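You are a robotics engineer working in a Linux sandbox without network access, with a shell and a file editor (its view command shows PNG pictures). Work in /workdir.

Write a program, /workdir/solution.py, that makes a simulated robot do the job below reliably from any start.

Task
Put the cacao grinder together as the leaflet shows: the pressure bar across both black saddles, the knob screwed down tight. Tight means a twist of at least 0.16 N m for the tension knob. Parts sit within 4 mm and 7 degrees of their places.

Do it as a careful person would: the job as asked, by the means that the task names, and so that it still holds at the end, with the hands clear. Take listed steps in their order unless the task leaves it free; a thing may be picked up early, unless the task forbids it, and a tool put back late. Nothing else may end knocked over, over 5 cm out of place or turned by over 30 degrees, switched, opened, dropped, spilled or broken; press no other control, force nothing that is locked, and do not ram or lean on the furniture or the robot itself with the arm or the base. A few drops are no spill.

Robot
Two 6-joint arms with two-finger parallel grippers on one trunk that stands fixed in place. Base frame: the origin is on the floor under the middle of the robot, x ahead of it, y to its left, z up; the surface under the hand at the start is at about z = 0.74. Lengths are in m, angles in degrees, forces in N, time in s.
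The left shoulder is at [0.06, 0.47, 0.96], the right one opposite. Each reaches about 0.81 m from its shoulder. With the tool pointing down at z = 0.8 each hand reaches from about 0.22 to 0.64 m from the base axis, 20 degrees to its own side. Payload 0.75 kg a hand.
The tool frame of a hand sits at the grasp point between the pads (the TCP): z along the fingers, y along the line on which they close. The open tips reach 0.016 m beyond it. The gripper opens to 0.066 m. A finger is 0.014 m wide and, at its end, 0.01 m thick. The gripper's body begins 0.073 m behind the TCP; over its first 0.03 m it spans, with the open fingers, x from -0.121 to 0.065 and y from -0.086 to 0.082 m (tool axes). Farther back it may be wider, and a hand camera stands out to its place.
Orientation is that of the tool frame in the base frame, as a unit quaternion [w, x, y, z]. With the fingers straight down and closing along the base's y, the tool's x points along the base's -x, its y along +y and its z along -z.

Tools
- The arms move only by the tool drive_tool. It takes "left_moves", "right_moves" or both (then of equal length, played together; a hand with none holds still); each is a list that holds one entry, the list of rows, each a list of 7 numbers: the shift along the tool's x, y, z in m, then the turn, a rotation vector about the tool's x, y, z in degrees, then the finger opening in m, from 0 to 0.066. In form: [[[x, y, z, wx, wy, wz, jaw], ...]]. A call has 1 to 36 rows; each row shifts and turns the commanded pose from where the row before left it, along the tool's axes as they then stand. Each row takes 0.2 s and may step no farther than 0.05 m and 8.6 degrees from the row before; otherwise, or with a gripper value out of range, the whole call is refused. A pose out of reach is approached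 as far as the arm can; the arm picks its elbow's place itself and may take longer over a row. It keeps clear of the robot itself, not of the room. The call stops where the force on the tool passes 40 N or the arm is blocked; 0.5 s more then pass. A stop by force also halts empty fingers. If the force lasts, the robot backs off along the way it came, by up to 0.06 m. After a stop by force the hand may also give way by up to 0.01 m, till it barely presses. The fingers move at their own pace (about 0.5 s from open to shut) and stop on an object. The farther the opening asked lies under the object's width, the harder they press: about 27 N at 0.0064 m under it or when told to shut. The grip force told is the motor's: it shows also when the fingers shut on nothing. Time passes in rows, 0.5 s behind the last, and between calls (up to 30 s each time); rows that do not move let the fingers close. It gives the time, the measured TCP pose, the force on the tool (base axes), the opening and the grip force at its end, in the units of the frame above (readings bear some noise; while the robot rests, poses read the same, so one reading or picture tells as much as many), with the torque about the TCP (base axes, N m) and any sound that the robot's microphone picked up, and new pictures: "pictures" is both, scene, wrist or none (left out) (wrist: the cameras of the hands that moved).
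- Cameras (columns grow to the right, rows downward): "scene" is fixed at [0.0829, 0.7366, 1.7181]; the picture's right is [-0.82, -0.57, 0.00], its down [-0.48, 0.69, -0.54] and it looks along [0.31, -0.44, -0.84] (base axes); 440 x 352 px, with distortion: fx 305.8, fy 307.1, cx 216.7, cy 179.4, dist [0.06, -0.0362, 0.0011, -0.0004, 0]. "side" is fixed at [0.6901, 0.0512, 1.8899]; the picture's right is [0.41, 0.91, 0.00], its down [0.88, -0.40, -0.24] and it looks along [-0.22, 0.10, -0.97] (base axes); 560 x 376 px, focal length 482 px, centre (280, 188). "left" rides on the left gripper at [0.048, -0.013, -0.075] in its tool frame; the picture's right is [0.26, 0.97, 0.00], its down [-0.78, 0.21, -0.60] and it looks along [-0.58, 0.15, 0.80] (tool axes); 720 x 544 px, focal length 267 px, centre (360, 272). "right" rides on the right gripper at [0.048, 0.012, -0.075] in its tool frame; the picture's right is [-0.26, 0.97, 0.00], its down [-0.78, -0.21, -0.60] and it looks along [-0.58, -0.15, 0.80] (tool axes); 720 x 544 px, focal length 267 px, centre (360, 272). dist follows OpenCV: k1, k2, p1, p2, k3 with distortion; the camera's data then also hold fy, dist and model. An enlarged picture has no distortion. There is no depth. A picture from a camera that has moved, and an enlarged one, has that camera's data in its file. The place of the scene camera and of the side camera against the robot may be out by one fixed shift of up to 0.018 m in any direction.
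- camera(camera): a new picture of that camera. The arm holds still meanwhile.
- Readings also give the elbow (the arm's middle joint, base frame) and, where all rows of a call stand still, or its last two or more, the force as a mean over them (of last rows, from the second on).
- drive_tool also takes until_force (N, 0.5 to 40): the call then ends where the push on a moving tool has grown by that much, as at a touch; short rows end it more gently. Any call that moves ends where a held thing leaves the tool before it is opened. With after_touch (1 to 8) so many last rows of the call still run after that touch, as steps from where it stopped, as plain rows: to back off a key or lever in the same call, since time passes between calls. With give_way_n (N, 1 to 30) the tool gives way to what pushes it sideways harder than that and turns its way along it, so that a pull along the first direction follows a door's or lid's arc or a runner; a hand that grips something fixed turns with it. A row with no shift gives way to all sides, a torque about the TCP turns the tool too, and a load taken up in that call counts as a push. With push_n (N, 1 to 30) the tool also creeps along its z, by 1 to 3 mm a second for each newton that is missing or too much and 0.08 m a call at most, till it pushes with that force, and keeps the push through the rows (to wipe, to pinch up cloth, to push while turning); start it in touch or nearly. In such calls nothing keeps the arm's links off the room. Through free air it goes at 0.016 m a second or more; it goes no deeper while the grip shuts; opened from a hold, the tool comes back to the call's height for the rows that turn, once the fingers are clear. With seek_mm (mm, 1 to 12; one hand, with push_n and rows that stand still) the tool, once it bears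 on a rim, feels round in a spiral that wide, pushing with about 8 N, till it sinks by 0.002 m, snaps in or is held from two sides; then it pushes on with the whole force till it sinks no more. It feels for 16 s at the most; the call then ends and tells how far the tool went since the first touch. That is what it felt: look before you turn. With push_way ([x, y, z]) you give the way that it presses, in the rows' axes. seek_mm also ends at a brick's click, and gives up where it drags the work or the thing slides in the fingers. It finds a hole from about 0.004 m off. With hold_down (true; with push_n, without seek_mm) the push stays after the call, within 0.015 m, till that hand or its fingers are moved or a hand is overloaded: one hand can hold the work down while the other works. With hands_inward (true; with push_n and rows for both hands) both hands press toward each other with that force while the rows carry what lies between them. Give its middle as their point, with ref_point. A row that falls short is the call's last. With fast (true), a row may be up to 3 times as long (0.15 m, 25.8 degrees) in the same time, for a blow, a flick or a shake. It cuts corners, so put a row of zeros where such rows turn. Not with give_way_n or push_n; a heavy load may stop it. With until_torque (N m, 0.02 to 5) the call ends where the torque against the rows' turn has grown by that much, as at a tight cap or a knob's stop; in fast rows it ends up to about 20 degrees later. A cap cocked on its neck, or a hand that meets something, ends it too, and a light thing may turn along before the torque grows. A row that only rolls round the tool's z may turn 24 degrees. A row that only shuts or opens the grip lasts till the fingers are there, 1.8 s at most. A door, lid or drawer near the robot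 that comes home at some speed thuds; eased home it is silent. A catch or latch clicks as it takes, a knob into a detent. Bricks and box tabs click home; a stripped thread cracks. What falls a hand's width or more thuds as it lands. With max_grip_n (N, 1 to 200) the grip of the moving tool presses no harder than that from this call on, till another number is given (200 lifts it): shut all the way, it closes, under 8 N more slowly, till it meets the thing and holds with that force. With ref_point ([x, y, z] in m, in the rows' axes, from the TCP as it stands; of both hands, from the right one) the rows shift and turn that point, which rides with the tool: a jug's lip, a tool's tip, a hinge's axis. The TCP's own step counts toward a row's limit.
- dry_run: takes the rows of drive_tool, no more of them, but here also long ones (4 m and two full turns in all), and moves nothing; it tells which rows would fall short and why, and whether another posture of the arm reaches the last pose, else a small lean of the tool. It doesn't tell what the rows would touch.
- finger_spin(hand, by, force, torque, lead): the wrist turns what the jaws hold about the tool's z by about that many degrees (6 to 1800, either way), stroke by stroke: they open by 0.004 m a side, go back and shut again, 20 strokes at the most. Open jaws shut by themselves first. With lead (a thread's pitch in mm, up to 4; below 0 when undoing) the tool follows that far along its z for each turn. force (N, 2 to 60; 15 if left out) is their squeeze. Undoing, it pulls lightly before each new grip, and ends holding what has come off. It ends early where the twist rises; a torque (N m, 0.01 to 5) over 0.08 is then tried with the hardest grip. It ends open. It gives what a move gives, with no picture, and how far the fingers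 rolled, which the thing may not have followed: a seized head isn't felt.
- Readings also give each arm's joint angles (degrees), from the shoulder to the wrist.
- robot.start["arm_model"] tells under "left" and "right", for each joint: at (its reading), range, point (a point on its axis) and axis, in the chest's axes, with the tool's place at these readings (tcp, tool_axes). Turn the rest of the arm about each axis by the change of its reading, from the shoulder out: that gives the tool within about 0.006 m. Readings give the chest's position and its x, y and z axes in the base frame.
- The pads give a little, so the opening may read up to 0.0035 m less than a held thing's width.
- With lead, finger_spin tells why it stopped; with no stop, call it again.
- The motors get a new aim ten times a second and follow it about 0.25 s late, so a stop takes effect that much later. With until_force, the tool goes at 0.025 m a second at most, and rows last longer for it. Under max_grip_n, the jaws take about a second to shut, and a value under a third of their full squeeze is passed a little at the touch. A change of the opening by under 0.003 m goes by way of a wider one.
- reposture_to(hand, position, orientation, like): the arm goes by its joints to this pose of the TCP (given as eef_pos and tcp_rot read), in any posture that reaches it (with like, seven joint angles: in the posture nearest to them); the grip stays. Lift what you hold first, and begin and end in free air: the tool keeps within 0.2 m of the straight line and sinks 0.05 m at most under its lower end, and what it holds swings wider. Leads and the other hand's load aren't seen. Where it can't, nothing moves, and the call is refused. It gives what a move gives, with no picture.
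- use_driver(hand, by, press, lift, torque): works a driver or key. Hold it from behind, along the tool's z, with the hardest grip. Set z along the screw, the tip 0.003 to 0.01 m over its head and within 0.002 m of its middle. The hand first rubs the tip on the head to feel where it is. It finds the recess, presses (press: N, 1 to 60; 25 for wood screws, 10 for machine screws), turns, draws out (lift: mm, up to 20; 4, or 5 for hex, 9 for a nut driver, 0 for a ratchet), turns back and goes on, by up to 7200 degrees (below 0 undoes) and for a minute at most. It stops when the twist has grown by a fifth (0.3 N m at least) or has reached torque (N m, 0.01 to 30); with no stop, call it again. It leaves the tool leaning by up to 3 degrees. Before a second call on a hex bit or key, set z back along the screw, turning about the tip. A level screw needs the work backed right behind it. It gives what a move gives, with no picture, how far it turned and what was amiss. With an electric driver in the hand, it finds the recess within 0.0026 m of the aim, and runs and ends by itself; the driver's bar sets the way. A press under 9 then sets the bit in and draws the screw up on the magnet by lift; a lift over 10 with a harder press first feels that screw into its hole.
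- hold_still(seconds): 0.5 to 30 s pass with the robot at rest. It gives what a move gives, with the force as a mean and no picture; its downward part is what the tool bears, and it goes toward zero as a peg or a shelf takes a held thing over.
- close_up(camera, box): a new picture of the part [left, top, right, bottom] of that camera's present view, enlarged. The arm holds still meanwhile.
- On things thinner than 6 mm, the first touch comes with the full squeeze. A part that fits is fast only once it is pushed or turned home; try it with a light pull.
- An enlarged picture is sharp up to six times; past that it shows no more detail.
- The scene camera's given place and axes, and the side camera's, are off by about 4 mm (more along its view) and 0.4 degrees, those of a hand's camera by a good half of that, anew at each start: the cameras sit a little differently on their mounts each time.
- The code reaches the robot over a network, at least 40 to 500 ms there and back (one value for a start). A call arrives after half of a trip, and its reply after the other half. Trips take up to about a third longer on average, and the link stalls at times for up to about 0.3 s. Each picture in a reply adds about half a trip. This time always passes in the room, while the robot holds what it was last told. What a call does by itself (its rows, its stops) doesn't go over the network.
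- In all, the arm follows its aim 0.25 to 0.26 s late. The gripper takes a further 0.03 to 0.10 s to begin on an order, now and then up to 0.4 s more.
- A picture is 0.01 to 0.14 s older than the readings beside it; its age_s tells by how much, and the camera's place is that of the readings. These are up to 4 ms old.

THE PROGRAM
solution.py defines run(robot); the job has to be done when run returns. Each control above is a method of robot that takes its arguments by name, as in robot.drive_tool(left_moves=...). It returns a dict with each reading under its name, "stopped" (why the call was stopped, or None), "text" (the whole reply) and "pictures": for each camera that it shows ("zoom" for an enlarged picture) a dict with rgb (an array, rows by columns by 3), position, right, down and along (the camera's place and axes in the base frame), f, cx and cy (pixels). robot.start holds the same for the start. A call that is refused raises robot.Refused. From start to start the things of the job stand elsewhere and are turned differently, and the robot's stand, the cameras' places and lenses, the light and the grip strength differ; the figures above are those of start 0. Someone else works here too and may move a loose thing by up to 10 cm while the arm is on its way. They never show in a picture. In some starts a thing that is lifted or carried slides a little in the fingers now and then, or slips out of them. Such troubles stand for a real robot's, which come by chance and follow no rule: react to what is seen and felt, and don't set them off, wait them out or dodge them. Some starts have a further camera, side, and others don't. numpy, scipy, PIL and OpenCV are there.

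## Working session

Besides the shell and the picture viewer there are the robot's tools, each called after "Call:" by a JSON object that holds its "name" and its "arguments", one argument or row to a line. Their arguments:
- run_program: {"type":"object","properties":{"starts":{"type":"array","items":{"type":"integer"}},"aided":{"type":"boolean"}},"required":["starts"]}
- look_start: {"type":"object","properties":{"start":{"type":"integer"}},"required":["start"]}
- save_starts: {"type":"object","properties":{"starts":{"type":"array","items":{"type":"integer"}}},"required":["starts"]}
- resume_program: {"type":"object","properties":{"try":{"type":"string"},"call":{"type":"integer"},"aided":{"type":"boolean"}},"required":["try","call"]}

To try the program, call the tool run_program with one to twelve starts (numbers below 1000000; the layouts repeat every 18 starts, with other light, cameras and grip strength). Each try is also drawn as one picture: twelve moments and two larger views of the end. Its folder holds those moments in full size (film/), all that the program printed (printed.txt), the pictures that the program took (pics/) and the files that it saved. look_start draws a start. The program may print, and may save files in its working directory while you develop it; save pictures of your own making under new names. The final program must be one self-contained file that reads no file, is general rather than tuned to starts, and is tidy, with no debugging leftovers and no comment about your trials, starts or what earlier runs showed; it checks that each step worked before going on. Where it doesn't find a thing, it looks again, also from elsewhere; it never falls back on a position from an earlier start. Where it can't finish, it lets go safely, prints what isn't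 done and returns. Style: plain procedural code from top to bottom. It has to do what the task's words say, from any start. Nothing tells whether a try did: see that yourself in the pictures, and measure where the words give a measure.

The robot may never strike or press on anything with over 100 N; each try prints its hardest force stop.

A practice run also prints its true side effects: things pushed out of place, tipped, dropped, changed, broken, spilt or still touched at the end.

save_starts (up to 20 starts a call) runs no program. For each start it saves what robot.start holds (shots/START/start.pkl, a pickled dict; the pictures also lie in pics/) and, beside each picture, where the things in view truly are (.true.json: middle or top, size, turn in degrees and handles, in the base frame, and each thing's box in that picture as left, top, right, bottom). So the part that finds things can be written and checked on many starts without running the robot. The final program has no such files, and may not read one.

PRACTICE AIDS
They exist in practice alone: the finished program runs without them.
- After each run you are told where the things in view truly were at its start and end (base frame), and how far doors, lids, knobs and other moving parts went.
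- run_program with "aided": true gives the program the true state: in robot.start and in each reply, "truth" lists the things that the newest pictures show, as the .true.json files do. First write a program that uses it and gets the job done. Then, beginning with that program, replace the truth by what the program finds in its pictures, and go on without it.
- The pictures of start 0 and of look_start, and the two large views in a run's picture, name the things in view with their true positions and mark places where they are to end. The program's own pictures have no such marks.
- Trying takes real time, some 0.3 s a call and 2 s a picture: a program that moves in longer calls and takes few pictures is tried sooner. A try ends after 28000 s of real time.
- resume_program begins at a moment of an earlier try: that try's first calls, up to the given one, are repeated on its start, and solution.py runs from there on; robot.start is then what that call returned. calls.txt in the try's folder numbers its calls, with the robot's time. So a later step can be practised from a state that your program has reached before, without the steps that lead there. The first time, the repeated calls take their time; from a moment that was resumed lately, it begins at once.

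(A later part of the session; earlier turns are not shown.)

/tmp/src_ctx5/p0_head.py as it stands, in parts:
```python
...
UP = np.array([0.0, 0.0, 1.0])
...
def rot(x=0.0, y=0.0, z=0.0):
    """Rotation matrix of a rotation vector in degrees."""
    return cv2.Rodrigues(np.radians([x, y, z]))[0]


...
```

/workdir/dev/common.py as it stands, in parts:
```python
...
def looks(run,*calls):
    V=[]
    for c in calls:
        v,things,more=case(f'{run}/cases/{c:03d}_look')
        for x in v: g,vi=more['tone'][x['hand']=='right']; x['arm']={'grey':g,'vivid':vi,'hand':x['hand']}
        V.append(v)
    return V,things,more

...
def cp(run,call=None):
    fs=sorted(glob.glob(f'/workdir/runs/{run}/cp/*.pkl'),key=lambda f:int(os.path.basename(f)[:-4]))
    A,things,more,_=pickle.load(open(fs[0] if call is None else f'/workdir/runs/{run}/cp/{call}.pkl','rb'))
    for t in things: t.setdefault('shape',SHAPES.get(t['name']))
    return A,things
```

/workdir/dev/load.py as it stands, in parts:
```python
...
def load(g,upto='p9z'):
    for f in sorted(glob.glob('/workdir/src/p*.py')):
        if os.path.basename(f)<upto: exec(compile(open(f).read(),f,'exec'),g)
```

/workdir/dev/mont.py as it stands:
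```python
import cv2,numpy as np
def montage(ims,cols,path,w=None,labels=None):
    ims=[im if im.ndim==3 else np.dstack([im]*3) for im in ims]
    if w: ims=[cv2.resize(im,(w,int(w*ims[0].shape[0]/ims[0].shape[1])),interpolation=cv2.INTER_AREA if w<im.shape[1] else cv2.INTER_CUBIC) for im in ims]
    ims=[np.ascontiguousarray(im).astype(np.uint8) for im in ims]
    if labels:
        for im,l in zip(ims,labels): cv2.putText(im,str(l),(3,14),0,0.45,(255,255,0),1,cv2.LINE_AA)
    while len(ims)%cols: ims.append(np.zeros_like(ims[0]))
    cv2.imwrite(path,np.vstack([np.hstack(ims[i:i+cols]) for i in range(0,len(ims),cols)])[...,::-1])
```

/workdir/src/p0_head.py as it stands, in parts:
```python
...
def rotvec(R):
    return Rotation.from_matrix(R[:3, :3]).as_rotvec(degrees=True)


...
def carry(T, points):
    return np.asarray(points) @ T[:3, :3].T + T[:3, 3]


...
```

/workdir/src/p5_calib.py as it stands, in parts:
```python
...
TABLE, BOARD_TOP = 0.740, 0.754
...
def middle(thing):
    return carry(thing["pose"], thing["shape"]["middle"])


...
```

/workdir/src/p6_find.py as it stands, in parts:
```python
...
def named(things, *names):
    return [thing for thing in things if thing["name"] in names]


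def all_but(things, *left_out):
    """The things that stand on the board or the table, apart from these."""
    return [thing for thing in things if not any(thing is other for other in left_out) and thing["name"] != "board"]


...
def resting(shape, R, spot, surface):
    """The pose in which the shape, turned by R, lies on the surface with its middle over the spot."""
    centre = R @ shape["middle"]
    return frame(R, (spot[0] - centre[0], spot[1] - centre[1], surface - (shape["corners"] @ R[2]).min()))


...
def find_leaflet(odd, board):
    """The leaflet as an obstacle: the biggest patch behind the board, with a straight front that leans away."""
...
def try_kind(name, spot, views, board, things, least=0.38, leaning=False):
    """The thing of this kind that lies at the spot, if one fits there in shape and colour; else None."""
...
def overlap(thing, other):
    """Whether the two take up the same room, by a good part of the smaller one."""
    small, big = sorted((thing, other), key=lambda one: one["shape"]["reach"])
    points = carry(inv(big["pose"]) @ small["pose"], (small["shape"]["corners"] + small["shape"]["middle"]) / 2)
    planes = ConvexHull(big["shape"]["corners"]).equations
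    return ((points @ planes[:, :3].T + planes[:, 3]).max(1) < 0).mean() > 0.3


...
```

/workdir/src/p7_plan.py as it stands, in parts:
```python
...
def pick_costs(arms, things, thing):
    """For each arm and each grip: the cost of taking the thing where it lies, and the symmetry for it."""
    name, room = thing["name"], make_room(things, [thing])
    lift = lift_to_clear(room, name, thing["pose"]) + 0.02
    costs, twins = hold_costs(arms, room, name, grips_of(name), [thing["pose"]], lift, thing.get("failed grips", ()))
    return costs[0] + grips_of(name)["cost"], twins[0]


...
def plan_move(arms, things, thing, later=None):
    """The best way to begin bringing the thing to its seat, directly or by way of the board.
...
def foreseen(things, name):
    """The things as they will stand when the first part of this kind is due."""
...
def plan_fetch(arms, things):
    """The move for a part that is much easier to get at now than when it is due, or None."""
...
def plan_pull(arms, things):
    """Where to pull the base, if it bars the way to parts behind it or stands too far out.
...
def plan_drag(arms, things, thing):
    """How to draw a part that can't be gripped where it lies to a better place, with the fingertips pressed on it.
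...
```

View /tmp/a.png

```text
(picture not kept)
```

```bash
cd /workdir; cat src/p7_plan.py
```

```text
# ---------------------------------------------------------------- room for the hand
# The room is a stack of height maps with 1 mm cells, in which everything is grown by each of the clearances.

MAP_CORNER, MAP_SIZE = np.array([0.08, -0.62]), np.array([840, 1680])
CLEARANCES = (20, 12, 8, 5, 3, 2, 1, 0, -1)
CRAMP = dict(zip(CLEARANCES, (0, 0.05, 0.2, 0.6, 1.6, 3.5, 8, 18, np.inf)))
SPARE = 9 * MM


def cells(points):
    return ((points[..., :2] - MAP_CORNER) / MM).astype(np.int32).clip(0, MAP_SIZE - 1)


def top_view(thing):
    """The map's cells around the thing, and its height in each, in tenths of a mm."""
    if "top" not in thing or thing["top"][0] is not thing["pose"]:
        rims = carry(thing["pose"], thing["shape"]["edges"][:, :3])
        low, high = cells(rims.min(0)), cells(rims.max(0)) + 1
        eye = middle(thing) + 200 * UP
        spots = (np.stack(np.mgrid[low[0]:high[0], low[1]:high[1]], -1) + 0.5) * MM + MAP_CORNER
        rays = np.dstack([spots, 0 * spots[..., 0]]).reshape(-1, 3) - eye
        depth = [first_hit(thing["shape"], thing["pose"], eye, part) for part in np.array_split(rays, len(rays) // 4000 + 1)]
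        heights = eye[2] * (1 - np.concatenate(depth).clip(0, 1)).reshape(spots.shape[:2])
        np.maximum.at(heights, tuple((cells(rims) - low).T), rims[:, 2])
        thing["top"] = thing["pose"], np.s_[low[0]:high[0], low[1]:high[1]], np.uint16(heights * 1e4)
    return thing["top"][1:]


def make_room(things, without=()):
    """The room among the things. The robot's stand and what lies well beyond the board count as taken."""
    board = named(things, "board")[0]
    corners = board["shape"]["corners"] - 2 * MM * np.sign(board["shape"]["corners"])
    outline = cv2.convexHull(cells(carry(board["pose"], corners))[:, ::-1].copy())
    surface = cv2.fillConvexPoly(np.full(MAP_SIZE, TABLE * 1e4, np.uint16), outline, BOARD_TOP * 1e4)
    tops = np.zeros(MAP_SIZE, np.uint16)
    for thing in things:
        if thing is not board and not any(thing is other for other in without):
            area, heights = top_view(thing)
            tops[area] = np.maximum(tops[area], heights)
    tops[:cells(np.array([0.2, 0]))[0]] = 8350
    tops[:, outline[..., 0].max() + 190:] = tops[outline[..., 1].max() + 170:] = 20000
    room = [np.maximum(tops, cv2.erode(surface, np.ones((3, 3))) + 5).ravel()]
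    for margin, less in zip(CLEARANCES[-3::-1], CLEARANCES[-2::-1]):
        kernel = cv2.getStructuringElement(cv2.MORPH_ELLIPSE * (margin != 2), (2 * (margin - less) + 1,) * 2)
        tops, surface = cv2.dilate(tops, kernel), cv2.dilate(surface, kernel) if margin <= 5 else surface
        room.insert(0, np.maximum(tops + 7 * margin, surface + 12).ravel())
    return room


def clearance(room, points):
    """The clearance in mm of each set of points: 0 if they graze something, -1 if they lie inside it."""
    result = np.full(len(points), CLEARANCES[0])
    owner, where = np.repeat(np.arange(len(points)), points.shape[1]), cells(points).reshape(-1, 2)
    where, height = where[:, 0] * MAP_SIZE[1] + where[:, 1], points[..., 2].ravel() * 1e4
    for level, less in zip(room, CLEARANCES[1:]):
        hit = np.flatnonzero(height < level[where])
        owner, where, height = owner[hit], where[hit], height[hit]
        result[owner] = less
    return result


def skin(solids, spacing):
    """Points spread over the edges and faces of the solids."""
    points = []
    for solid in solids:
        rims = solid["edges"][:, :3]
        grid = np.meshgrid(*[np.linspace(a, b, int((b - a) / spacing) + 2) for a, b in zip(rims.min(0), rims.max(0))])
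        grid = np.stack(grid, -1).reshape(-1, 3)
        points += [solid["corners"], rims, grid[np.abs(depth_inside(solid, grid) - 0.3 * spacing) < 0.31 * spacing]]
    points = np.vstack(points)
    return np.float32(points[np.unique(np.round(points / spacing), axis=0, return_index=True)[1]])


def hand_skin():
    """Points on the shut hand, and by what share of the opening each moves along y."""
    grown = [hull((solid["corners"] + 4 * MM * np.sign(solid["corners"] - solid["corners"].mean(0))) / MM) for solid in HAND_BODY]
    palm = skin(grown[:3], 6 * MM)
    palm = palm[(palm[:, 2] > np.where(palm[:, 0] < -0.034, -0.09, -0.072)) & (np.abs(palm[:, 1]) < 0.04)]
    parts = [(palm, 0), (skin(grown[:5], 14 * MM), 0), (skin(grown[5:], 24 * MM), 0)]
    for side in (1, -1):
        fine, coarse = skin(finger(side, 0)[:1], 3 * MM), skin(finger(side, 0), 8 * MM)
        corners = finger(side, 0)[0]["corners"]
        parts += [(points, side / 2) for points in (fine[fine[:, 2] > 0], coarse[coarse[:, 2] <= 0], corners)]
    shares = np.concatenate([[share] * len(points) for points, share in parts])
    return np.float32(np.vstack([points for points, _ in parts])), shares


HAND_POINTS, HAND_SHARES = hand_skin()


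@functools.cache
def hand_points(opening, shut=None):
    """Points on the hand at this opening (mm), and on the fingertips at a second one."""
    sets = [HAND_POINTS + np.outer(HAND_SHARES, [0, width * MM, 0]) for width in (opening, shut or opening)]
    return np.float32(np.vstack([sets[0], sets[1][HAND_POINTS[:, 2] > (0 if shut else 1)]]))


@functools.cache
def part_points(name):
    """Points on the part with its holes filled."""
    return skin([{**solid, "hole": None} for solid in SHAPES[name]["solids"]], max(4 * MM, SHAPES[name]["reach"] / 14))


def clearance_at(room, poses, points):
    poses = np.float32(poses)
    return np.concatenate([clearance(room, points @ part[:, :3, :3].transpose(0, 2, 1) + part[:, None, :3, 3])
                           for part in np.array_split(poses, len(poses) * len(points) // 200000 + 1)])


def forearm_clearance(room, arm, poses, q):
    """The clearance under the forearm, for tool poses and their joint angles."""
    heading, rise = np.radians(-arm["side"] * q[:, 0]), np.arctan2(UPPER_ARM[2], UPPER_ARM[0]) - np.radians(q[:, 1])
    out = np.stack([np.cos(heading), np.sin(heading), 0 * heading], 1)
    elbow = SHOULDER * [1, arm["side"], 1] + norm(UPPER_ARM) * (out * np.cos(rise)[:, None] + np.outer(np.sin(rise), UP))
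    line = np.linspace(elbow, poses[:, :3, 3] - HAND * poses[:, :3, 2], 12, axis=1)
    across = np.cross(out, UP)[:, None]
    return clearance(room, np.hstack([line - 0.042 * UP + k * across for k in (-0.026, 0, 0.026)]))


# ---------------------------------------------------------------- choosing grips
# A grip is the tool's pose in the part's frame. It is listed by its point of contact, the direction in which the
# fingers close, the part's width there, the least reach of the tips beyond the contact and a cost. Grips that cost
# MAKESHIFT or more only serve to fetch a part from an awkward place.

X, Y, Z = np.eye(3)
MAKESHIFT = 4
GRIPS = {
    "base": [((0, 0, 85), Y, 17.6, 9, 0)],
    "drum": [((0, 0, 43), Y, 31.5, 5, 0)],
    "ring": [((0, 0, 4), Y, 32, 1, 0), ((0, 0, 6), Y, 32, 1, 4)],
    "cradle": [((0, 0, 52), X, 45.5, 2.5, 0), ((16, 0, 52), Y, 25.8, 2.5, 1.5), ((0, 26, 53), X, 15.8, 2.5, 3)],
    "runner": [((0, 0, 0), Y, 52, 2.5, 0), ((0, 0, 8), Y, 52, 2.5, 2), ((17, 0, 0), Z, 32.6, 2.5, 1.5)],
    "saddle": [((0, 0, 32), Y, 15.8, 1, 0), ((14, 0, 32), Y, 15.8, 1, 1), ((0, 0, 32), X, 53.2, 1, 0.7),
               ((0, 0, 12), X, 53.2, 1, 4), ((0, 0, 32.2), Z, 11.5, 1, 4)],
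    "scraper": [((0, 0, 70), X, 42, 1, 0), ((0, 0, 70), Y, 13.6, 2.5, 0)]
               + [((0, 0, 70), rot(*skew) @ X, width, 1, 4 + (width - 42) / 4) for sign in (1, -1)
                  for skew, width in (((0, 20 * sign, 0), 45), ((0, 0, 17 * sign), 44), ((0, 0, 34 * sign), 46))]
               + [((0, 0, z), rot(y=skew) @ X, width, 1, 4 + abs(skew) / 20) for z in (20, 44)
                  for skew, width in ((0, 36.4), (20, 45), (-20, 45), (36, 57), (-36, 57))],
    "bar": [((0, 0, 5), Y, 22, 1, 0), ((22, 0, 5), Y, 22, 1, 0.6), ((50, 0, 5), Y, 22, 1, 4), ((22, 0, 5), Z, 10, 2.5, 4)],
    "seat": [((0, 0, 4), Y, 26, 1, 0), ((0, 0, 6), Y, 26, 1, 4)],
    "spring": [((0, 0, 10), Y, 18.4, 1, 0)],
    "knob": [((0, 0, 19), X, 37, 2.5, 0), ((0, 0, 6), Y, 19.8, 2.5, 4)],
}
# Where on the pad the contact lies: how far from its middle, how far from its tip, and at what cost.
TOUCHES = ((0, 9, 0), (0, 5, 0.15), (0, 2.5, 0.5), (0, 1, 1.2), (3.3, 1, 1.8), (-3.3, 1, 1.8))
PAD = np.array([3.4, 0, 16.4]) * MM
RELAY_COST = 5.0
STRETCH = (25, 40, 62), (3, 1.5, 0)  # elbow angles and their costs: a stretched arm moves in jerks
MASSES = {"drum": 0.93, "runner": 0.19, "cradle": 0.1}
LET_GO_ABOVE = {"drum": [4 * MM], "ring": [6 * MM], "runner": [0, 8 * MM]}  # where the shaft's tip would meet the palm
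# The tilts in which a part may be let go on the board, each with a cost and its period about the vertical.
LAY_DOWN = {
    "runner": [((0, 90, 0), 0, 180)], "cradle": [((0, 0, 0), 0, 180)], "bar": [((0, 0, 0), 0, 180), ((35, 0, 0), 4, 360)],
    "ring": [((0, 0, 0), 0, 1), ((30, 0, 0), 4, 360)], "seat": [((0, 0, 0), 0, 1), ((35, 0, 0), 4, 360)],
    "spring": [((0, 0, 0), 0, 1), ((15, 0, 0), 4, 360)], "knob": [((0, 0, 0), 0, 72), ((0, -90, 0), 1, 360)],
    "saddle": [((0, 0, 0), 0, 180), ((90, 0, 0), 0, 360), ((0, 90, 0), 1, 360), ((70, 0, 0), 4, 360)],
    "scraper": [((85.6, 0, 0), 0, 360), ((0, 87.5, 0), 1, 360), ((85.6, 0, 0), 4, 360), ((70, 0, 0), 5, 360)],
}


@functools.cache
def symmetries(name):
    period = {"cradle": 180, "saddle": 180, "scraper": 180, "bar": 180, "knob": 72}.get(name, 15)
    turns = [turn(z=yaw) for yaw in range(0, 360, period)]
    flip = nudge(np.r_[0, 0, 0, np.pi, 0, 0], SHAPES[name]["middle"])
    return np.array(turns + [T @ flip for T in turns if name in ("ring", "runner", "bar", "seat", "spring")])


@functools.cache
def grips_of(name):
    """The grips in which the hand touches the part only with its pads; those of a family are turned alike."""
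    found, shape = {}, SHAPES[name]
    angles = np.arange(0, 360, 15 if name == "drum" else 7.5)
    for (point, axis, width, least, cost), sign, angle in itertools.product(GRIPS[name], (1, -1), angles):
        family = hash((*axis.round(2) * sign, angle // 15))
        R = swing(Y, axis) @ rot(y=angle) @ rot(z=90 - 90 * sign)
        for aside, depth, extra in (touch for touch in TOUCHES if touch[1] >= least):
            grip = frame(R, np.array(point) * MM - R @ (PAD + np.array([aside, 0, -depth]) * MM))
            key = min(map(tuple, (np.round(symmetries(name) @ grip, 4) + 0.0).reshape(-1, 16).tolist()))
            if key not in found:
                points = carry(grip, hand_points(width + 2.4))
                points = points[norm(points - shape["middle"], axis=1) < shape["reach"] + MM]
                clear = all((depth_inside(solid, points) < -0.9 * MM).all() for solid in shape["solids"])
                found[key] = clear and (grip, width * MM, cost + extra, family, cost >= MAKESHIFT)
    return dict(zip(("pose", "width", "cost", "family", "makeshift"), map(np.array, zip(*filter(None, found.values())))))


def strain(q):
    """A cost for joint angles near their limits; infinite beyond them."""
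    margin = np.minimum(q - LOWEST, HIGHEST - q)
    return np.where(within_limits(q), (np.maximum(1 - np.nan_to_num(margin) / 12, 0) ** 2).sum(-1) * 3, np.inf)


def hold_costs(arms, room, name, grips, poses, lift, shunned=()):
    """For each pose of the part, each arm and each grip: the cost of holding it there and this much higher.

    Also gives which of the part's symmetries has that cost. A hand turned like a shunned one costs more."""
    turned, widths = symmetries(name)[:, None] @ grips["pose"], grips["width"]
    best, which = np.full((len(poses), len(arms), len(widths)), np.inf), np.zeros((len(poses), len(arms), len(widths)), int)
    for index, pose in enumerate(poses):
        downward = pose[2, :3] @ turned[..., :3, :3]
        twins, kinds = np.nonzero((downward[..., 2] < -0.3) & (np.abs(downward[..., 1]) < 0.55))
        tools = pose @ turned[twins, kinds]
        joints = [rough_joints(arm, tools) for arm in arms]
        lifted = [rough_joints(arm, shift(z=lift) @ tools) for arm in arms]
        costs = np.array([np.maximum(strain(low), strain(high)) for low, high in zip(joints, lifted)])
        costs += np.interp(tools[:, 2, 2], (-1, -0.69, -0.3), (0, 0.7, 9)) + 8 * tools[:, 2, 1] ** 2
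        costs += np.interp(np.nan_to_num(joints)[..., 2], *STRETCH)
        costs += sum(4 * ((tools * tool)[:, :3, :3].sum((1, 2)) > 2.85) for tool in shunned)
        for width in set(widths):
            own = np.flatnonzero((widths[kinds] == width) & np.isfinite(costs.min(0)))
            if len(own):
                points = hand_points(round((width + SPARE) / MM), round(width / MM))
                costs[:, own] += [CRAMP[free] for free in clearance_at(room, tools[own], points)]
        for k, (arm, q, cost) in enumerate(zip(arms, joints, costs)):
            own = np.flatnonzero(np.isfinite(cost))
            cost[own] += np.where(forearm_clearance(room, arm, tools[own], q[own]) < 20, np.inf, 0)
            ranking = own[np.argsort(-cost[own])]
            best[index, k, kinds[ranking]], which[index, k, kinds[ranking]] = cost[ranking], twins[ranking]
    return best, which


def pick_costs(arms, things, thing):
    """For each arm and each grip: the cost of taking the thing where it lies, and the symmetry for it."""
    name, room = thing["name"], make_room(things, [thing])
    lift = lift_to_clear(room, name, thing["pose"]) + 0.02
    costs, twins = hold_costs(arms, room, name, grips_of(name), [thing["pose"]], lift, thing.get("failed grips", ()))
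    return costs[0] + grips_of(name)["cost"], twins[0]


def lift_to_clear(room, name, pose):
    """How far the part must be raised from this pose to be above all that stands around it."""
    lifts = np.arange(0, 0.25, 2 * MM)
    return lifts[np.argmax(clearance_at(room, [shift(z=lift) @ pose for lift in lifts], part_points(name)) >= 3)]


def free_places(arms, room, board, name):
    """Poses, spread over the board, in which the part would stand clear of everything, and their costs."""
    shape, places, costs = SHAPES[name], [], []
    spots = np.stack(np.mgrid[-0.41:0.42:0.015, -0.17:0.18:0.015], -1).reshape(-1, 2)
    spots = carry(board["pose"], np.column_stack([spots, 0 * spots[:, 0]]))
    around = np.float32([(r * np.cos(a), r * np.sin(a), 0.01) for r in (0.03, 0.05, 0.08) for a in np.arange(12) * np.pi / 6])
    roomy = np.mean([clearance(room, spots[:, None] + step) for step in around[:, None]], axis=0)
    far = np.max([norm(spots - SHOULDER * [1, arm["side"], 1], axis=1) for arm in arms], axis=0)
    roomy -= 40 * np.maximum(far - 0.65, 0).clip(0, 0.1)
    for tilt, cost, period in LAY_DOWN[name]:
        for yaw in range(0, period, 15 if name == "cradle" else 30):
            height, count = (BOARD_TOP, 14) if cost < MAKESHIFT else (BOARD_TOP + 4 * MM, 5)
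            poses = np.repeat([resting(shape, rot(z=yaw) @ rot(*tilt), (0, 0), height)], len(spots), 0)
            outline = carry(poses[0], shape["corners"])
< truncated lines 254-256 >
...at(room, shift(z=1.5 * MM) @ poses, part_points(name)[::3])
            good = (free >= 8) & ((surface_at(board, outline) == BOARD_TOP).mean(1) > (0.6 if name == "cradle" else 0.99))
            chosen, apart = [], 0.025 if name == "cradle" else 0.05
            for i in np.argsort(-free - roomy, kind="stable"):
                if good[i] and (not chosen or norm(spots[chosen] - spots[i], axis=1).min() > apart):
                    chosen.append(i)
            places += list(poses[chosen[:count]])
            costs += [cost] * len(chosen[:count])
    return places, np.array(costs)


def best_of_families(grips, costs):
    """The forty cheapest grips, one of a family."""
    ranking = np.argsort(costs)[:np.isfinite(costs).sum()]
    return ranking[np.sort(np.unique(grips["family"][ranking], return_index=True)[1])][:40]


def seat_costs(arms, things, thing, goals):
    """The poses in which the thing may be let go over the goals, how high each is, and the costs of holding it there."""
    name, grips, room = thing["name"], grips_of(thing["name"]), make_room(things, [thing])
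    drops = np.repeat(LET_GO_ABOVE.get(name, [0]), len(goals))
    targets = [shift(z=drop) @ goal for drop, goal in zip(drops, itertools.cycle(goals))]
    costs, twins = hold_costs(arms, room, name, grips, targets, lift_to_clear(room, name, targets[0]) + 0.012)
    costs[..., grips["makeshift"]] = np.inf
    if name == "knob":  # a slanting hand can turn it only a little way
        costs += np.interp(np.degrees(np.arccos(-grips["pose"][:, 2, 2].clip(-1, 1))), (0, 25, 45, 60), (0, 5, 16, 60))
    return targets, drops, costs + (drops - drops[0])[:, None, None] / (3 * MM), twins


def plan_move(arms, things, thing, later=None):
    """The best way to begin bringing the thing to its seat, directly or by way of the board.

    Given the things as they will stand later, it is only put within easy reach for then."""
    goals = seats(thing["name"], later or things)[0]
    if thing["name"] == "drum":
        return plan_drum(arms, things, thing, goals[0])
    name, grips = thing["name"], grips_of(thing["name"])
    pick, pick_twins = pick_costs(arms, things, thing)
    targets, drops, costs, twins = seat_costs(arms, later or things, thing, goals)
    onward = np.zeros(len(drops))
    if (later or (pick + costs).min() > RELAY_COST + 2) and np.isfinite(pick.min()) and np.isfinite(costs.min()):
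        used = np.unique(np.concatenate([best_of_families(grips, each) for each in (*pick, *(costs.min(0) + grips["cost"]))]))
        grips, room = {key: column[used] for key, column in grips.items()}, make_room(things + (later or []), [thing])
        places, lay = free_places(arms, room, named(things, "board")[0], name)
        more, more_twins = hold_costs(arms, room, name, grips, places, 0.03)
        pick, pick_twins, targets = pick[:, used], pick_twins[:, used], targets + places
        costs, twins = np.vstack([costs[..., used], more]), np.vstack([twins[..., used], more_twins])
        onward = np.r_[onward, np.full(len(places), np.inf)]
        for _ in range(3):
            again = (more + (costs + onward[:, None, None]).min(0) + grips["cost"]).min((1, 2), initial=np.inf)
            onward[len(drops):] = RELAY_COST + lay + np.where(lay < MAKESHIFT, again, again.min(initial=np.inf) + RELAY_COST)
        onward[:len(drops)] = np.inf if later else 0
    total = pick + costs + onward[:, None, None]
    target, k, kind = np.unravel_index(total.argmin(), total.shape)
    return {"cost": total.min(), "arm": arms[k], "thing": thing, "grip": grips["pose"][kind], "width": grips["width"][kind],
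            "from": thing["pose"] @ symmetries(name)[pick_twins[k, kind]], "final": target < len(drops),
            "to": targets[target] @ symmetries(name)[twins[target, k, kind]], "drop": drops[target] if target < len(drops) else 0}


def heavy_path(arm, start, places, hold):
    """Joint angles that take the drum, turned as at start, through the places, and its last pose; or None.

    The shoulder can't raise the drum far out. There the elbow works alone, and the slanting hand swings round the
    drum's axis to make up for the wrist's arc."""
    arm = {**arm, "load": MASSES["drum"]}
    way = np.sign(np.cross(places[0] - SHOULDER * [1, arm["side"], 1], (start @ inv(hold))[:3, 2])[2]) or 1
    turns = np.array([frame(rot(z=way * yaw) @ start[:3, :3]) for yaw in np.arange(0, 180, 0.5)])
    path, index, shoulder = [], 0, None
    for place in places:
        joints = rough_joints(arm, frame(p=place) @ turns @ inv(hold))
        if path and overloaded(arm, path[-1]):
            index = max(index - 16, 0)
            index += np.argmax(joints[index:, 1] > shoulder - 0.05)
            if not joints[index, 1] > shoulder - 0.05:
                return None
        if not within_limits(joints[index]):
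            return None
        shoulder = joints[index, 1]
        path.append(joints_for(arm, frame(p=place) @ turns[index] @ inv(hold)))
    return path, frame(p=places[-1]) @ turns[index]


def drum_places(room, start, goal):
    """The drum's way straight up from start and across, till it hangs above the goal."""
    top = goal[:3, 3] + (lift_to_clear(room, "drum", goal) + 0.012) * UP
    corner = np.r_[start[:2, 3], top[2]]
    return np.vstack([np.linspace(start[:3, 3], corner, 22), np.linspace(corner, top, 14)[1:]])


def plan_drum(arms, things, drum, goal):
    """The grip in which the drum is easiest to carry to the goal."""
    room, best, drop = make_room(things, [drum]), {"cost": np.inf, "thing": drum}, LET_GO_ABOVE["drum"][0]
    goal = shift(z=drop) @ goal
    places = drum_places(room, drum["pose"], goal)
    places = np.vstack([places, np.linspace(places[-1], goal[:3, 3], 14)[1:]])
    grips = zip(*(grips_of("drum")[key] for key in ("pose", "width", "cost")))
    for arm, (grip, width, cost), twin in itertools.product(arms, grips, symmetries("drum")):
        start = drum["pose"] @ twin
        if 20 < np.degrees(np.arccos(-grip[2, 2])) < 50 and within_limits(rough_joints(arm, start @ grip)):
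            path, end = heavy_path(arm, start, places, inv(grip)) or (None, None)
            if path:
                steps = np.abs(np.diff(path, axis=0))
                cost += strain(np.array(path)).max() + 3 * (1 + grip[2, 2]) + steps[:, 3:].sum() / 200 + steps.max() / 10
                cost += max(60 - min(q[2] for q in path), 0) / 12
                if cost < best["cost"]:
                    cost += CRAMP[clearance_at(room, [tool_pose(arm, q) for q in path], hand_points(41)).min()]
                if cost < best["cost"]:
                    best = {"cost": cost, "arm": arm, "thing": drum, "grip": grip, "width": width, "from": start,
                            "final": True, "to": end, "drop": drop}
    return best


def seats(name, things):
    """The poses in the grinder at which a part of this kind is still missing, and the thing that they ride on."""
    base = named(things, "base")[0]
    done = [thing for thing in things if thing.get("seated")]
    if name in ("runner", "saddle", "scraper"):
        carrier = named(done, "cradle")[0]
        spot = {"runner": shift(50.6 * MM, 0, 21.2 * MM) @ turn(y=90), "saddle": shift(50.6 * MM, 0, 25.2 * MM),
                "scraper": shift(0, 62.7 * MM, -3.2 * MM) @ turn(z=90)}[name]
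        poses = [carrier["pose"] @ turn(z=yaw) @ spot for yaw in (0, 180)]
        return [T for T in poses if all(gap(T, other["pose"])[0] > 0.05 for other in named(done, name))], carrier
    height = {"drum": 74, "ring": 124, "cradle": 91, "bar": 154, "seat": 164 + 28 * len(named(done, "seat")),
              "spring": 172, "knob": 208}[name]
    return [base["pose"] @ shift(z=height * MM) @ turn(z=yaw) for yaw in range(0, 72 if name == "knob" else 1, 18)], base


STEPS = ("drum", "ring", "cradle", "runner", "runner", "saddle", "saddle", "scraper", "scraper", "bar", "seat", "spring",
         "seat", "knob")


def loose(things, *names):
    return [thing for thing in named(things, *(names or STEPS)) if not thing.get("seated")]


def foreseen(things, name):
    """The things as they will stand when the first part of this kind is due."""
    for step in STEPS[:STEPS.index(name)]:
        for part in loose(things, step)[:1]:
            seated = {**part, "pose": seats(step, things)[0][0], "seated": True}
            things = [seated if thing is part else thing for thing in things]
    return things


def plan_fetch(arms, things):
    """The move for a part that is much easier to get at now than when it is due, or None."""
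    for thing in loose(things, "ring", *STEPS[3:]):
        later = foreseen(things, thing["name"])
        then = pick_costs(arms, later, thing)[0].min()
        if then > RELAY_COST + 3 and pick_costs(arms, things, thing)[0].min() < min(then - 3, 30):
            plan = plan_move(arms, things, thing, later)
            if np.isfinite(plan["cost"]):
                return plan
    return None


def hardship(arms, things, parts):
    """How hard it is to get at these parts, to reach the runners' seats and to work over the shaft."""
    later, runner = foreseen(things, "runner"), make_thing("runner", np.eye(4))
    costs = [seat_costs(arms, later, runner, [goal])[2].min() for goal in seats("runner", later)[0]]
    costs += [min(pick_costs(arms, each, part)[0].min() for each in (things, foreseen(things, part["name"]))) for part in parts]
    stretch = norm((named(things, "base")[0]["pose"][:3, 3] - SHOULDER)[:2])
    return np.minimum(costs, 100).sum() + 200 * max(stretch - 0.51, 0)


def plan_pull(arms, things):
    """Where to pull the base, if it bars the way to parts behind it or stands too far out.

    Gives the things as they will then stand, those that are in the way, and the tool's pose on the shaft or None."""
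    base, arm = named(things, "base")[0], arms[0]
    near = [part for part in loose(things, "ring", *STEPS[3:]) if norm(middle(part) - middle(base)) < 0.27]
    parts = [part for part in near if pick_costs(arms, things, part)[0].min() > 9]
    best, room = (hardship(arms, things, parts), (things, [], None)), make_room(things, [base])
    tools = (base["pose"] @ symmetries("base")[:, None] @ grips_of("base")["pose"]).reshape(-1, 4, 4)
    tools = tools[(np.abs(tools[:, 2, 2] + 0.58) < 0.14) & np.isfinite(strain(rough_joints(arm, tools)))]
    for distance, heading in itertools.product((0.045, 0.065, 0.085, 0.105), range(120, 211, 15)):
        if best[0] < 10 + 100 * distance:
            break
        way = rot(z=heading) @ X * distance
        steps = np.array([frame(p=share * way) for share in (0.25, 0.5, 0.75, 1)])
        hit = [thing for thing in all_but(things, base) if any(depth_inside(base["shape"]["solids"][0], carry(
            inv(step @ base["pose"]) @ thing["pose"], thing["shape"]["edges"][::5, :3])).max() > -5 * MM for step in steps)]
        if len(loose(hit, "ring", *STEPS[3:])) == len(hit):
            pulls = np.array([strain(rough_joints(arm, step @ tools)) + [CRAMP[free] for free in clearance_at(
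                room, step @ tools, hand_points(36))] for step in (np.eye(4), shift(z=0.04), steps[-1])]).max(0)
            pulls += 4 * (tools[:, :3, 1] @ unit(way)) ** 2 + 4 * np.maximum(tools[:, 2, 2] + 0.6, 0)
            later = [{**base, "pose": steps[-1] @ base["pose"]} if thing is base else thing for thing in things]
            cost = 10 + 100 * distance + 6 * len(hit) + pulls.min()
            if cost < best[0]:
                cost += hardship(arms, later, parts)
                if cost < best[0]:
                    best = cost, (later, hit, tools[pulls.argmin()])
    return best[1]


def pressing_poses(thing, board):
    """Poses of the shut hand in which its fingertips touch a level spot on top of the thing that doesn't overhang."""
    area, heights = top_view(thing)
    level = (heights > 0) & (heights - cv2.erode(heights, np.ones((7, 7)), borderValue=0) < 20)
    spots = np.argwhere(level[::6, ::6]) * 6
    points = np.column_stack([(spots + [area[0].start, area[1].start]) * MM + MAP_CORNER, heights[tuple(spots.T)] / 1e4])
    beneath = surface_at(board, points[:, None] + 4 * MM * np.array([X, -X, Y, -Y])).min(1)
    points = points[beneath >= surface_at(board, middle(thing))]
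    turns = np.array([frame(rot(z=heading) @ rot(y=-tilt) @ DOWN @ rot(z=spin)) for heading in range(-90, 91, 10)
                      for tilt in (15, 25, 35, 40, 45, 50) for spin in (-30, 0, 30, 150, 180, 210)])
    tips = PAD - np.outer(np.sign(turns[:, 2, 0]), 5 * MM * X)
    places = np.array([frame(p=point) for point in points]).reshape(-1, 1, 4, 4)
    return (places @ turns @ [frame(p=-tip) for tip in tips]).reshape(-1, 4, 4)


def pressing_costs(arm, room, tools):
    q = rough_joints(arm, tools)
    costs = strain(q) + np.interp(np.nan_to_num(q)[:, 2], *STRETCH) + 2 * tools[:, 2, 1] ** 2 + 2 * (1 + tools[:, 2, 2])
    own = np.flatnonzero(np.isfinite(costs))
    costs[own] += [CRAMP[free] for free in clearance_at(room, tools[own], hand_points(0))]
    return costs


def plan_drag(arms, things, thing):
    """How to draw a part that can't be gripped where it lies to a better place, with the fingertips pressed on it.

    Gives the arm, the tool's pose at the touch and the shifts along the way; or None."""
    name, room, board = thing["name"], make_room(things, [thing]), named(things, "board")[0]
    legs = [np.outer(np.arange(1, 5) / 100, rot(z=heading) @ X) for heading in range(0, 360, 15)]
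    ways = np.array([[frame(p=step) for step in (0 * X, *first, *first[-1] + second)] for first in legs
                     for second in legs[::2] + [0 * first] if first[0] @ second[0] > -1e-6])
    free = np.array([clearance_at(room, way @ shift(z=2 * MM) @ thing["pose"], part_points(name)) for way in ways])
    good = (free >= min(free[0, 0], 1)).all(1)
    ways, ends, best = ways[good], middle(thing) + ways[good, -1, :3, 3], (np.inf, None)
    grip_costs = hold_costs(arms, room, name, grips_of(name), ways[:, -1] @ thing["pose"], 0.03)[0] + grips_of(name)["cost"]
    way_costs = grip_costs.min((1, 2), initial=40) + 4 / (2 + free[good, 2:].min(1)) + 40 * norm(ends - middle(thing), axis=1)
    way_costs += 2 * (surface_at(board, ends) != surface_at(board, middle(thing)))
    tools = pressing_poses(thing, board)
    for arm in arms:
        touching = pressing_costs(arm, room, tools) + strain(rough_joints(arm, shift(z=0.03) @ tools))
        chosen = np.argsort(touching)[:np.isfinite(touching).sum()][:300]
        for way, cost in zip(ways, way_costs + 30 * norm((ends - SHOULDER * [1, arm["side"], 1])[:, :2], axis=1)):
            if len(chosen) and cost < best[0]:
                along = [pressing_costs(arm, room, step @ tools[chosen]) for step in way[2::2]]
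                costs = cost + np.mean([touching[chosen], *along], axis=0)
                best = min(best, (costs.min(), (arm, tools[chosen[costs.argmin()]], way)), key=lambda pair: pair[0])
    return best[1]
```

```bash
cd /workdir/dev; ls ../runs/051_start106/cp; cat > t28.py <<'E'
from common import *
odd,_,P=pickle.load(open('/tmp/odd.pkl','rb'))['051_start106']
A,things=cp('051_start106',171)
print([(t['name'],middle(t)) for t in things if t['name'] in('scraper','base','cradle')])
board=named(things,'board')[0]
things=[t for t in things if t['name']!='leaflet']+find_leaflet(odd,board)
s=[t for t in named(things,'scraper') if middle(t)[0]>0.7][0]
print(s['pose'])
def show(p):
    if not p: print(p); return
    T=p['from']@p['grip']; print(round(p['cost'],1),p['arm']['hand'],p['final'],'w',p['width'],'tilt',np.degrees(np.arccos(-T[2,2])).round(),'grip',p['grip'][:3,3]*1000,rotvec(p['grip']),carry(p['to'],p['thing']['shape']['middle']))
t0=time.time()
later,barring,tool=plan_pull(A,things); print('pull',[(b['name']) for b in barring],tool is not None,(named(later,'base')[0]['pose']-named(things,'base')[0]['pose'])[:3,3])
things=later
print(pick_costs(A,things,s)[0].min(1), pick_costs(A,foreseen(things,'scraper'),s)[0].min(1))
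show(plan_fetch(A,things))
L=foreseen(things,'scraper'); show(plan_move(A,L,s))
s['pose']=resting(s['shape'],rot(z=162+0)@rot(85.6,0,0),(0.736,0.105),TABLE)
V,th,more=looks('051_start106',588,596); views=[v for vs in V for v in vs[1:]]
th=[t for t in th if t['name']!='leaflet']+find_leaflet(odd,board)
t=try_kind('scraper',more['point']-0.01*UP,views,board,all_but(th),0.28,False); print(t['share'],[o['name'] for o in all_but(th) if overlap(t,o)])
s['pose']=t['pose']; L=foreseen(things,'scraper')
print(pick_costs(A,L,s)[0].min(1)); show(plan_move(A,L,s)); d=plan_drag(A,L,s); print(d and (d[0]['hand'],d[2][-1][:3,3]))
E
python t28.py; grep -n "PLAN scraper\|TROUBLE\|DONE scraper" ../runs/048_start88/log.txt ../runs/*_start34/log.txt ../runs/*_start16/log.txt | cut -c1-200
```

```text
171.pkl
285.pkl
330.pkl
371.pkl
413.pkl
450.pkl
485.pkl
547.pkl
687.pkl
792.pkl
[('cradle', array([0.603, 0.043, 0.783])), ('base', array([0.569, 0.259, 0.86 ])), ('scraper', array([ 0.416, -0.113,  0.759])), ('scraper', array([0.719, 0.108, 0.779]))]
[[-0.194 -0.981 -0.     0.719]
 [ 0.981 -0.194 -0.     0.108]
 [-0.     0.     1.     0.74 ]
 [ 0.     0.     0.     1.   ]]
pull [] True [-0.039  0.023  0.   ]
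[11.79   inf] [inf inf]
31.7 left False w 0.046 tilt 53.0 grip [ 5.009  7.426 81.159] [126.313  67.162 -62.291] [0.398 0.194 0.773]
inf left True w 0.042 tilt 180.0 grip [-0.   3.4 62.6] [  0.   0. -90.] [0.592 0.281 0.881]
0.555362627551651 []
[inf inf]
inf left True w 0.042 tilt 94.0 grip [-0.   3.4 62.6] [  0.   0. -90.] [0.592 0.281 0.881]
None
../runs/048_start88/log.txt:76:[232 421] PLAN scraper left 31.9 relay tilt -52 34 w 46 from [720. 108. 779.] to [398. 194. 773.] cpu 175
../runs/048_start88/log.txt:102:[268 490] DONE scraper   [393, 194, 759, 85, -151.0]
../runs/048_start88/log.txt:390:[578 1079] TROUBLE saddle missed  [644, -179, 755, 90, -118.0]
../runs/048_start88/log.txt:424:[625 1170] TROUBLE saddle lies otherwise  [544, 32, 762, 90, -28.0]
../runs/048_start88/log.txt:495:[721 1326] PLAN scraper right 8.2 relay tilt -3 -3 w 42 from [ 417. -113.  759.] to [ 382. -106.  759.] cpu 277
../runs/048_start88/log.txt:519:[750 1381] DONE scraper   [378, -103, 759, 85, -180.0]
../runs/048_start88/log.txt:520:[750 1381] PLAN scraper left 3.0 final tilt -41 45 w 42 from [ 382. -105.  759.] to [468. 284. 881.] cpu 284
../runs/048_start88/log.txt:556:[794 1460] DONE scraper  seated [464, 285, 880, 1, -2.0]
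../runs/048_start88/log.txt:558:[794 1460] PLAN scraper left 16.0 relay tilt 22 22 w 45 from [399. 194. 759.] to [549. 569. 759.] cpu 291
../runs/048_start88/log.txt:593:[827 1522] DONE scraper   [548, 577, 759, 85, -170.0]
../runs/048_start88/log.txt:594:[827 1522] PLAN scraper left 3.1 final tilt -41 45 w 42 from [553. 577. 759.] to [593. 282. 880.] cpu 295
../runs/048_start88/log.txt:628:[865 1586] DONE scraper  seated [587, 280, 881, 0, -2.0]
../runs/039_start34/log.txt:58:[127 216] PLAN scraper left 31.5 relay tilt -53 34 w 46 from [719. 109. 779.] to [412. 149. 773.] cpu 190
../runs/039_start34/log.txt:83:[151 266] DONE scraper   [409, 150, 759, 85, -154.0]
../runs/039_start34/log.txt:434:[490 841] PLAN scraper right 8.2 relay tilt -3 -3 w 42 from [ 416. -112.  759.] to [ 382. -105.  759.] cpu 266
../runs/039_start34/log.txt:458:[512 882] DONE scraper   [378, -104, 759, 85, -180.0]
../runs/039_start34/log.txt:459:[512 882] PLAN scraper left 3.0 final tilt -41 45 w 42 from [ 382. -105.  759.] to [586. 281. 881.] cpu 272
../runs/039_start34/log.txt:483:[540 936] TROUBLE scraper slipped  [375, -99, 759, 85, 180.0]
../runs/039_start34/log.txt:484:[540 936] PLAN scraper left 3.0 final tilt -41 45 w 42 from [ 379. -100.  759.] to [586. 281. 881.] cpu 281
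../runs/039_start34/log.txt:521:[574 992] DONE scraper  seated [581, 282, 881, 0, 1.0]
../runs/039_start34/log.txt:523:[574 992] PLAN scraper left 13.4 relay tilt 19 19 w 36 from [413. 150. 759.] to [548. 569. 759.] cpu 288
../runs/039_start34/log.txt:553:[609 1050] DONE scraper   [543, 567, 759, 85, -150.0]
../runs/039_start34/log.txt:554:[609 1050] PLAN scraper left 3.0 final tilt 41 -45 w 42 from [549. 566. 759.] to [461. 279. 882.] cpu 291
../runs/039_start34/log.txt:590:[646 1105] DONE scraper  seated [456, 279, 881, 0, 1.0]
../runs/039_start34/log.txt:724:[773 1330] TROUBLE seat askew in the hand  [408, 49, 758, 0, -31.0]grep: ../runs/*_start16/log.txt: No such file or directory
```

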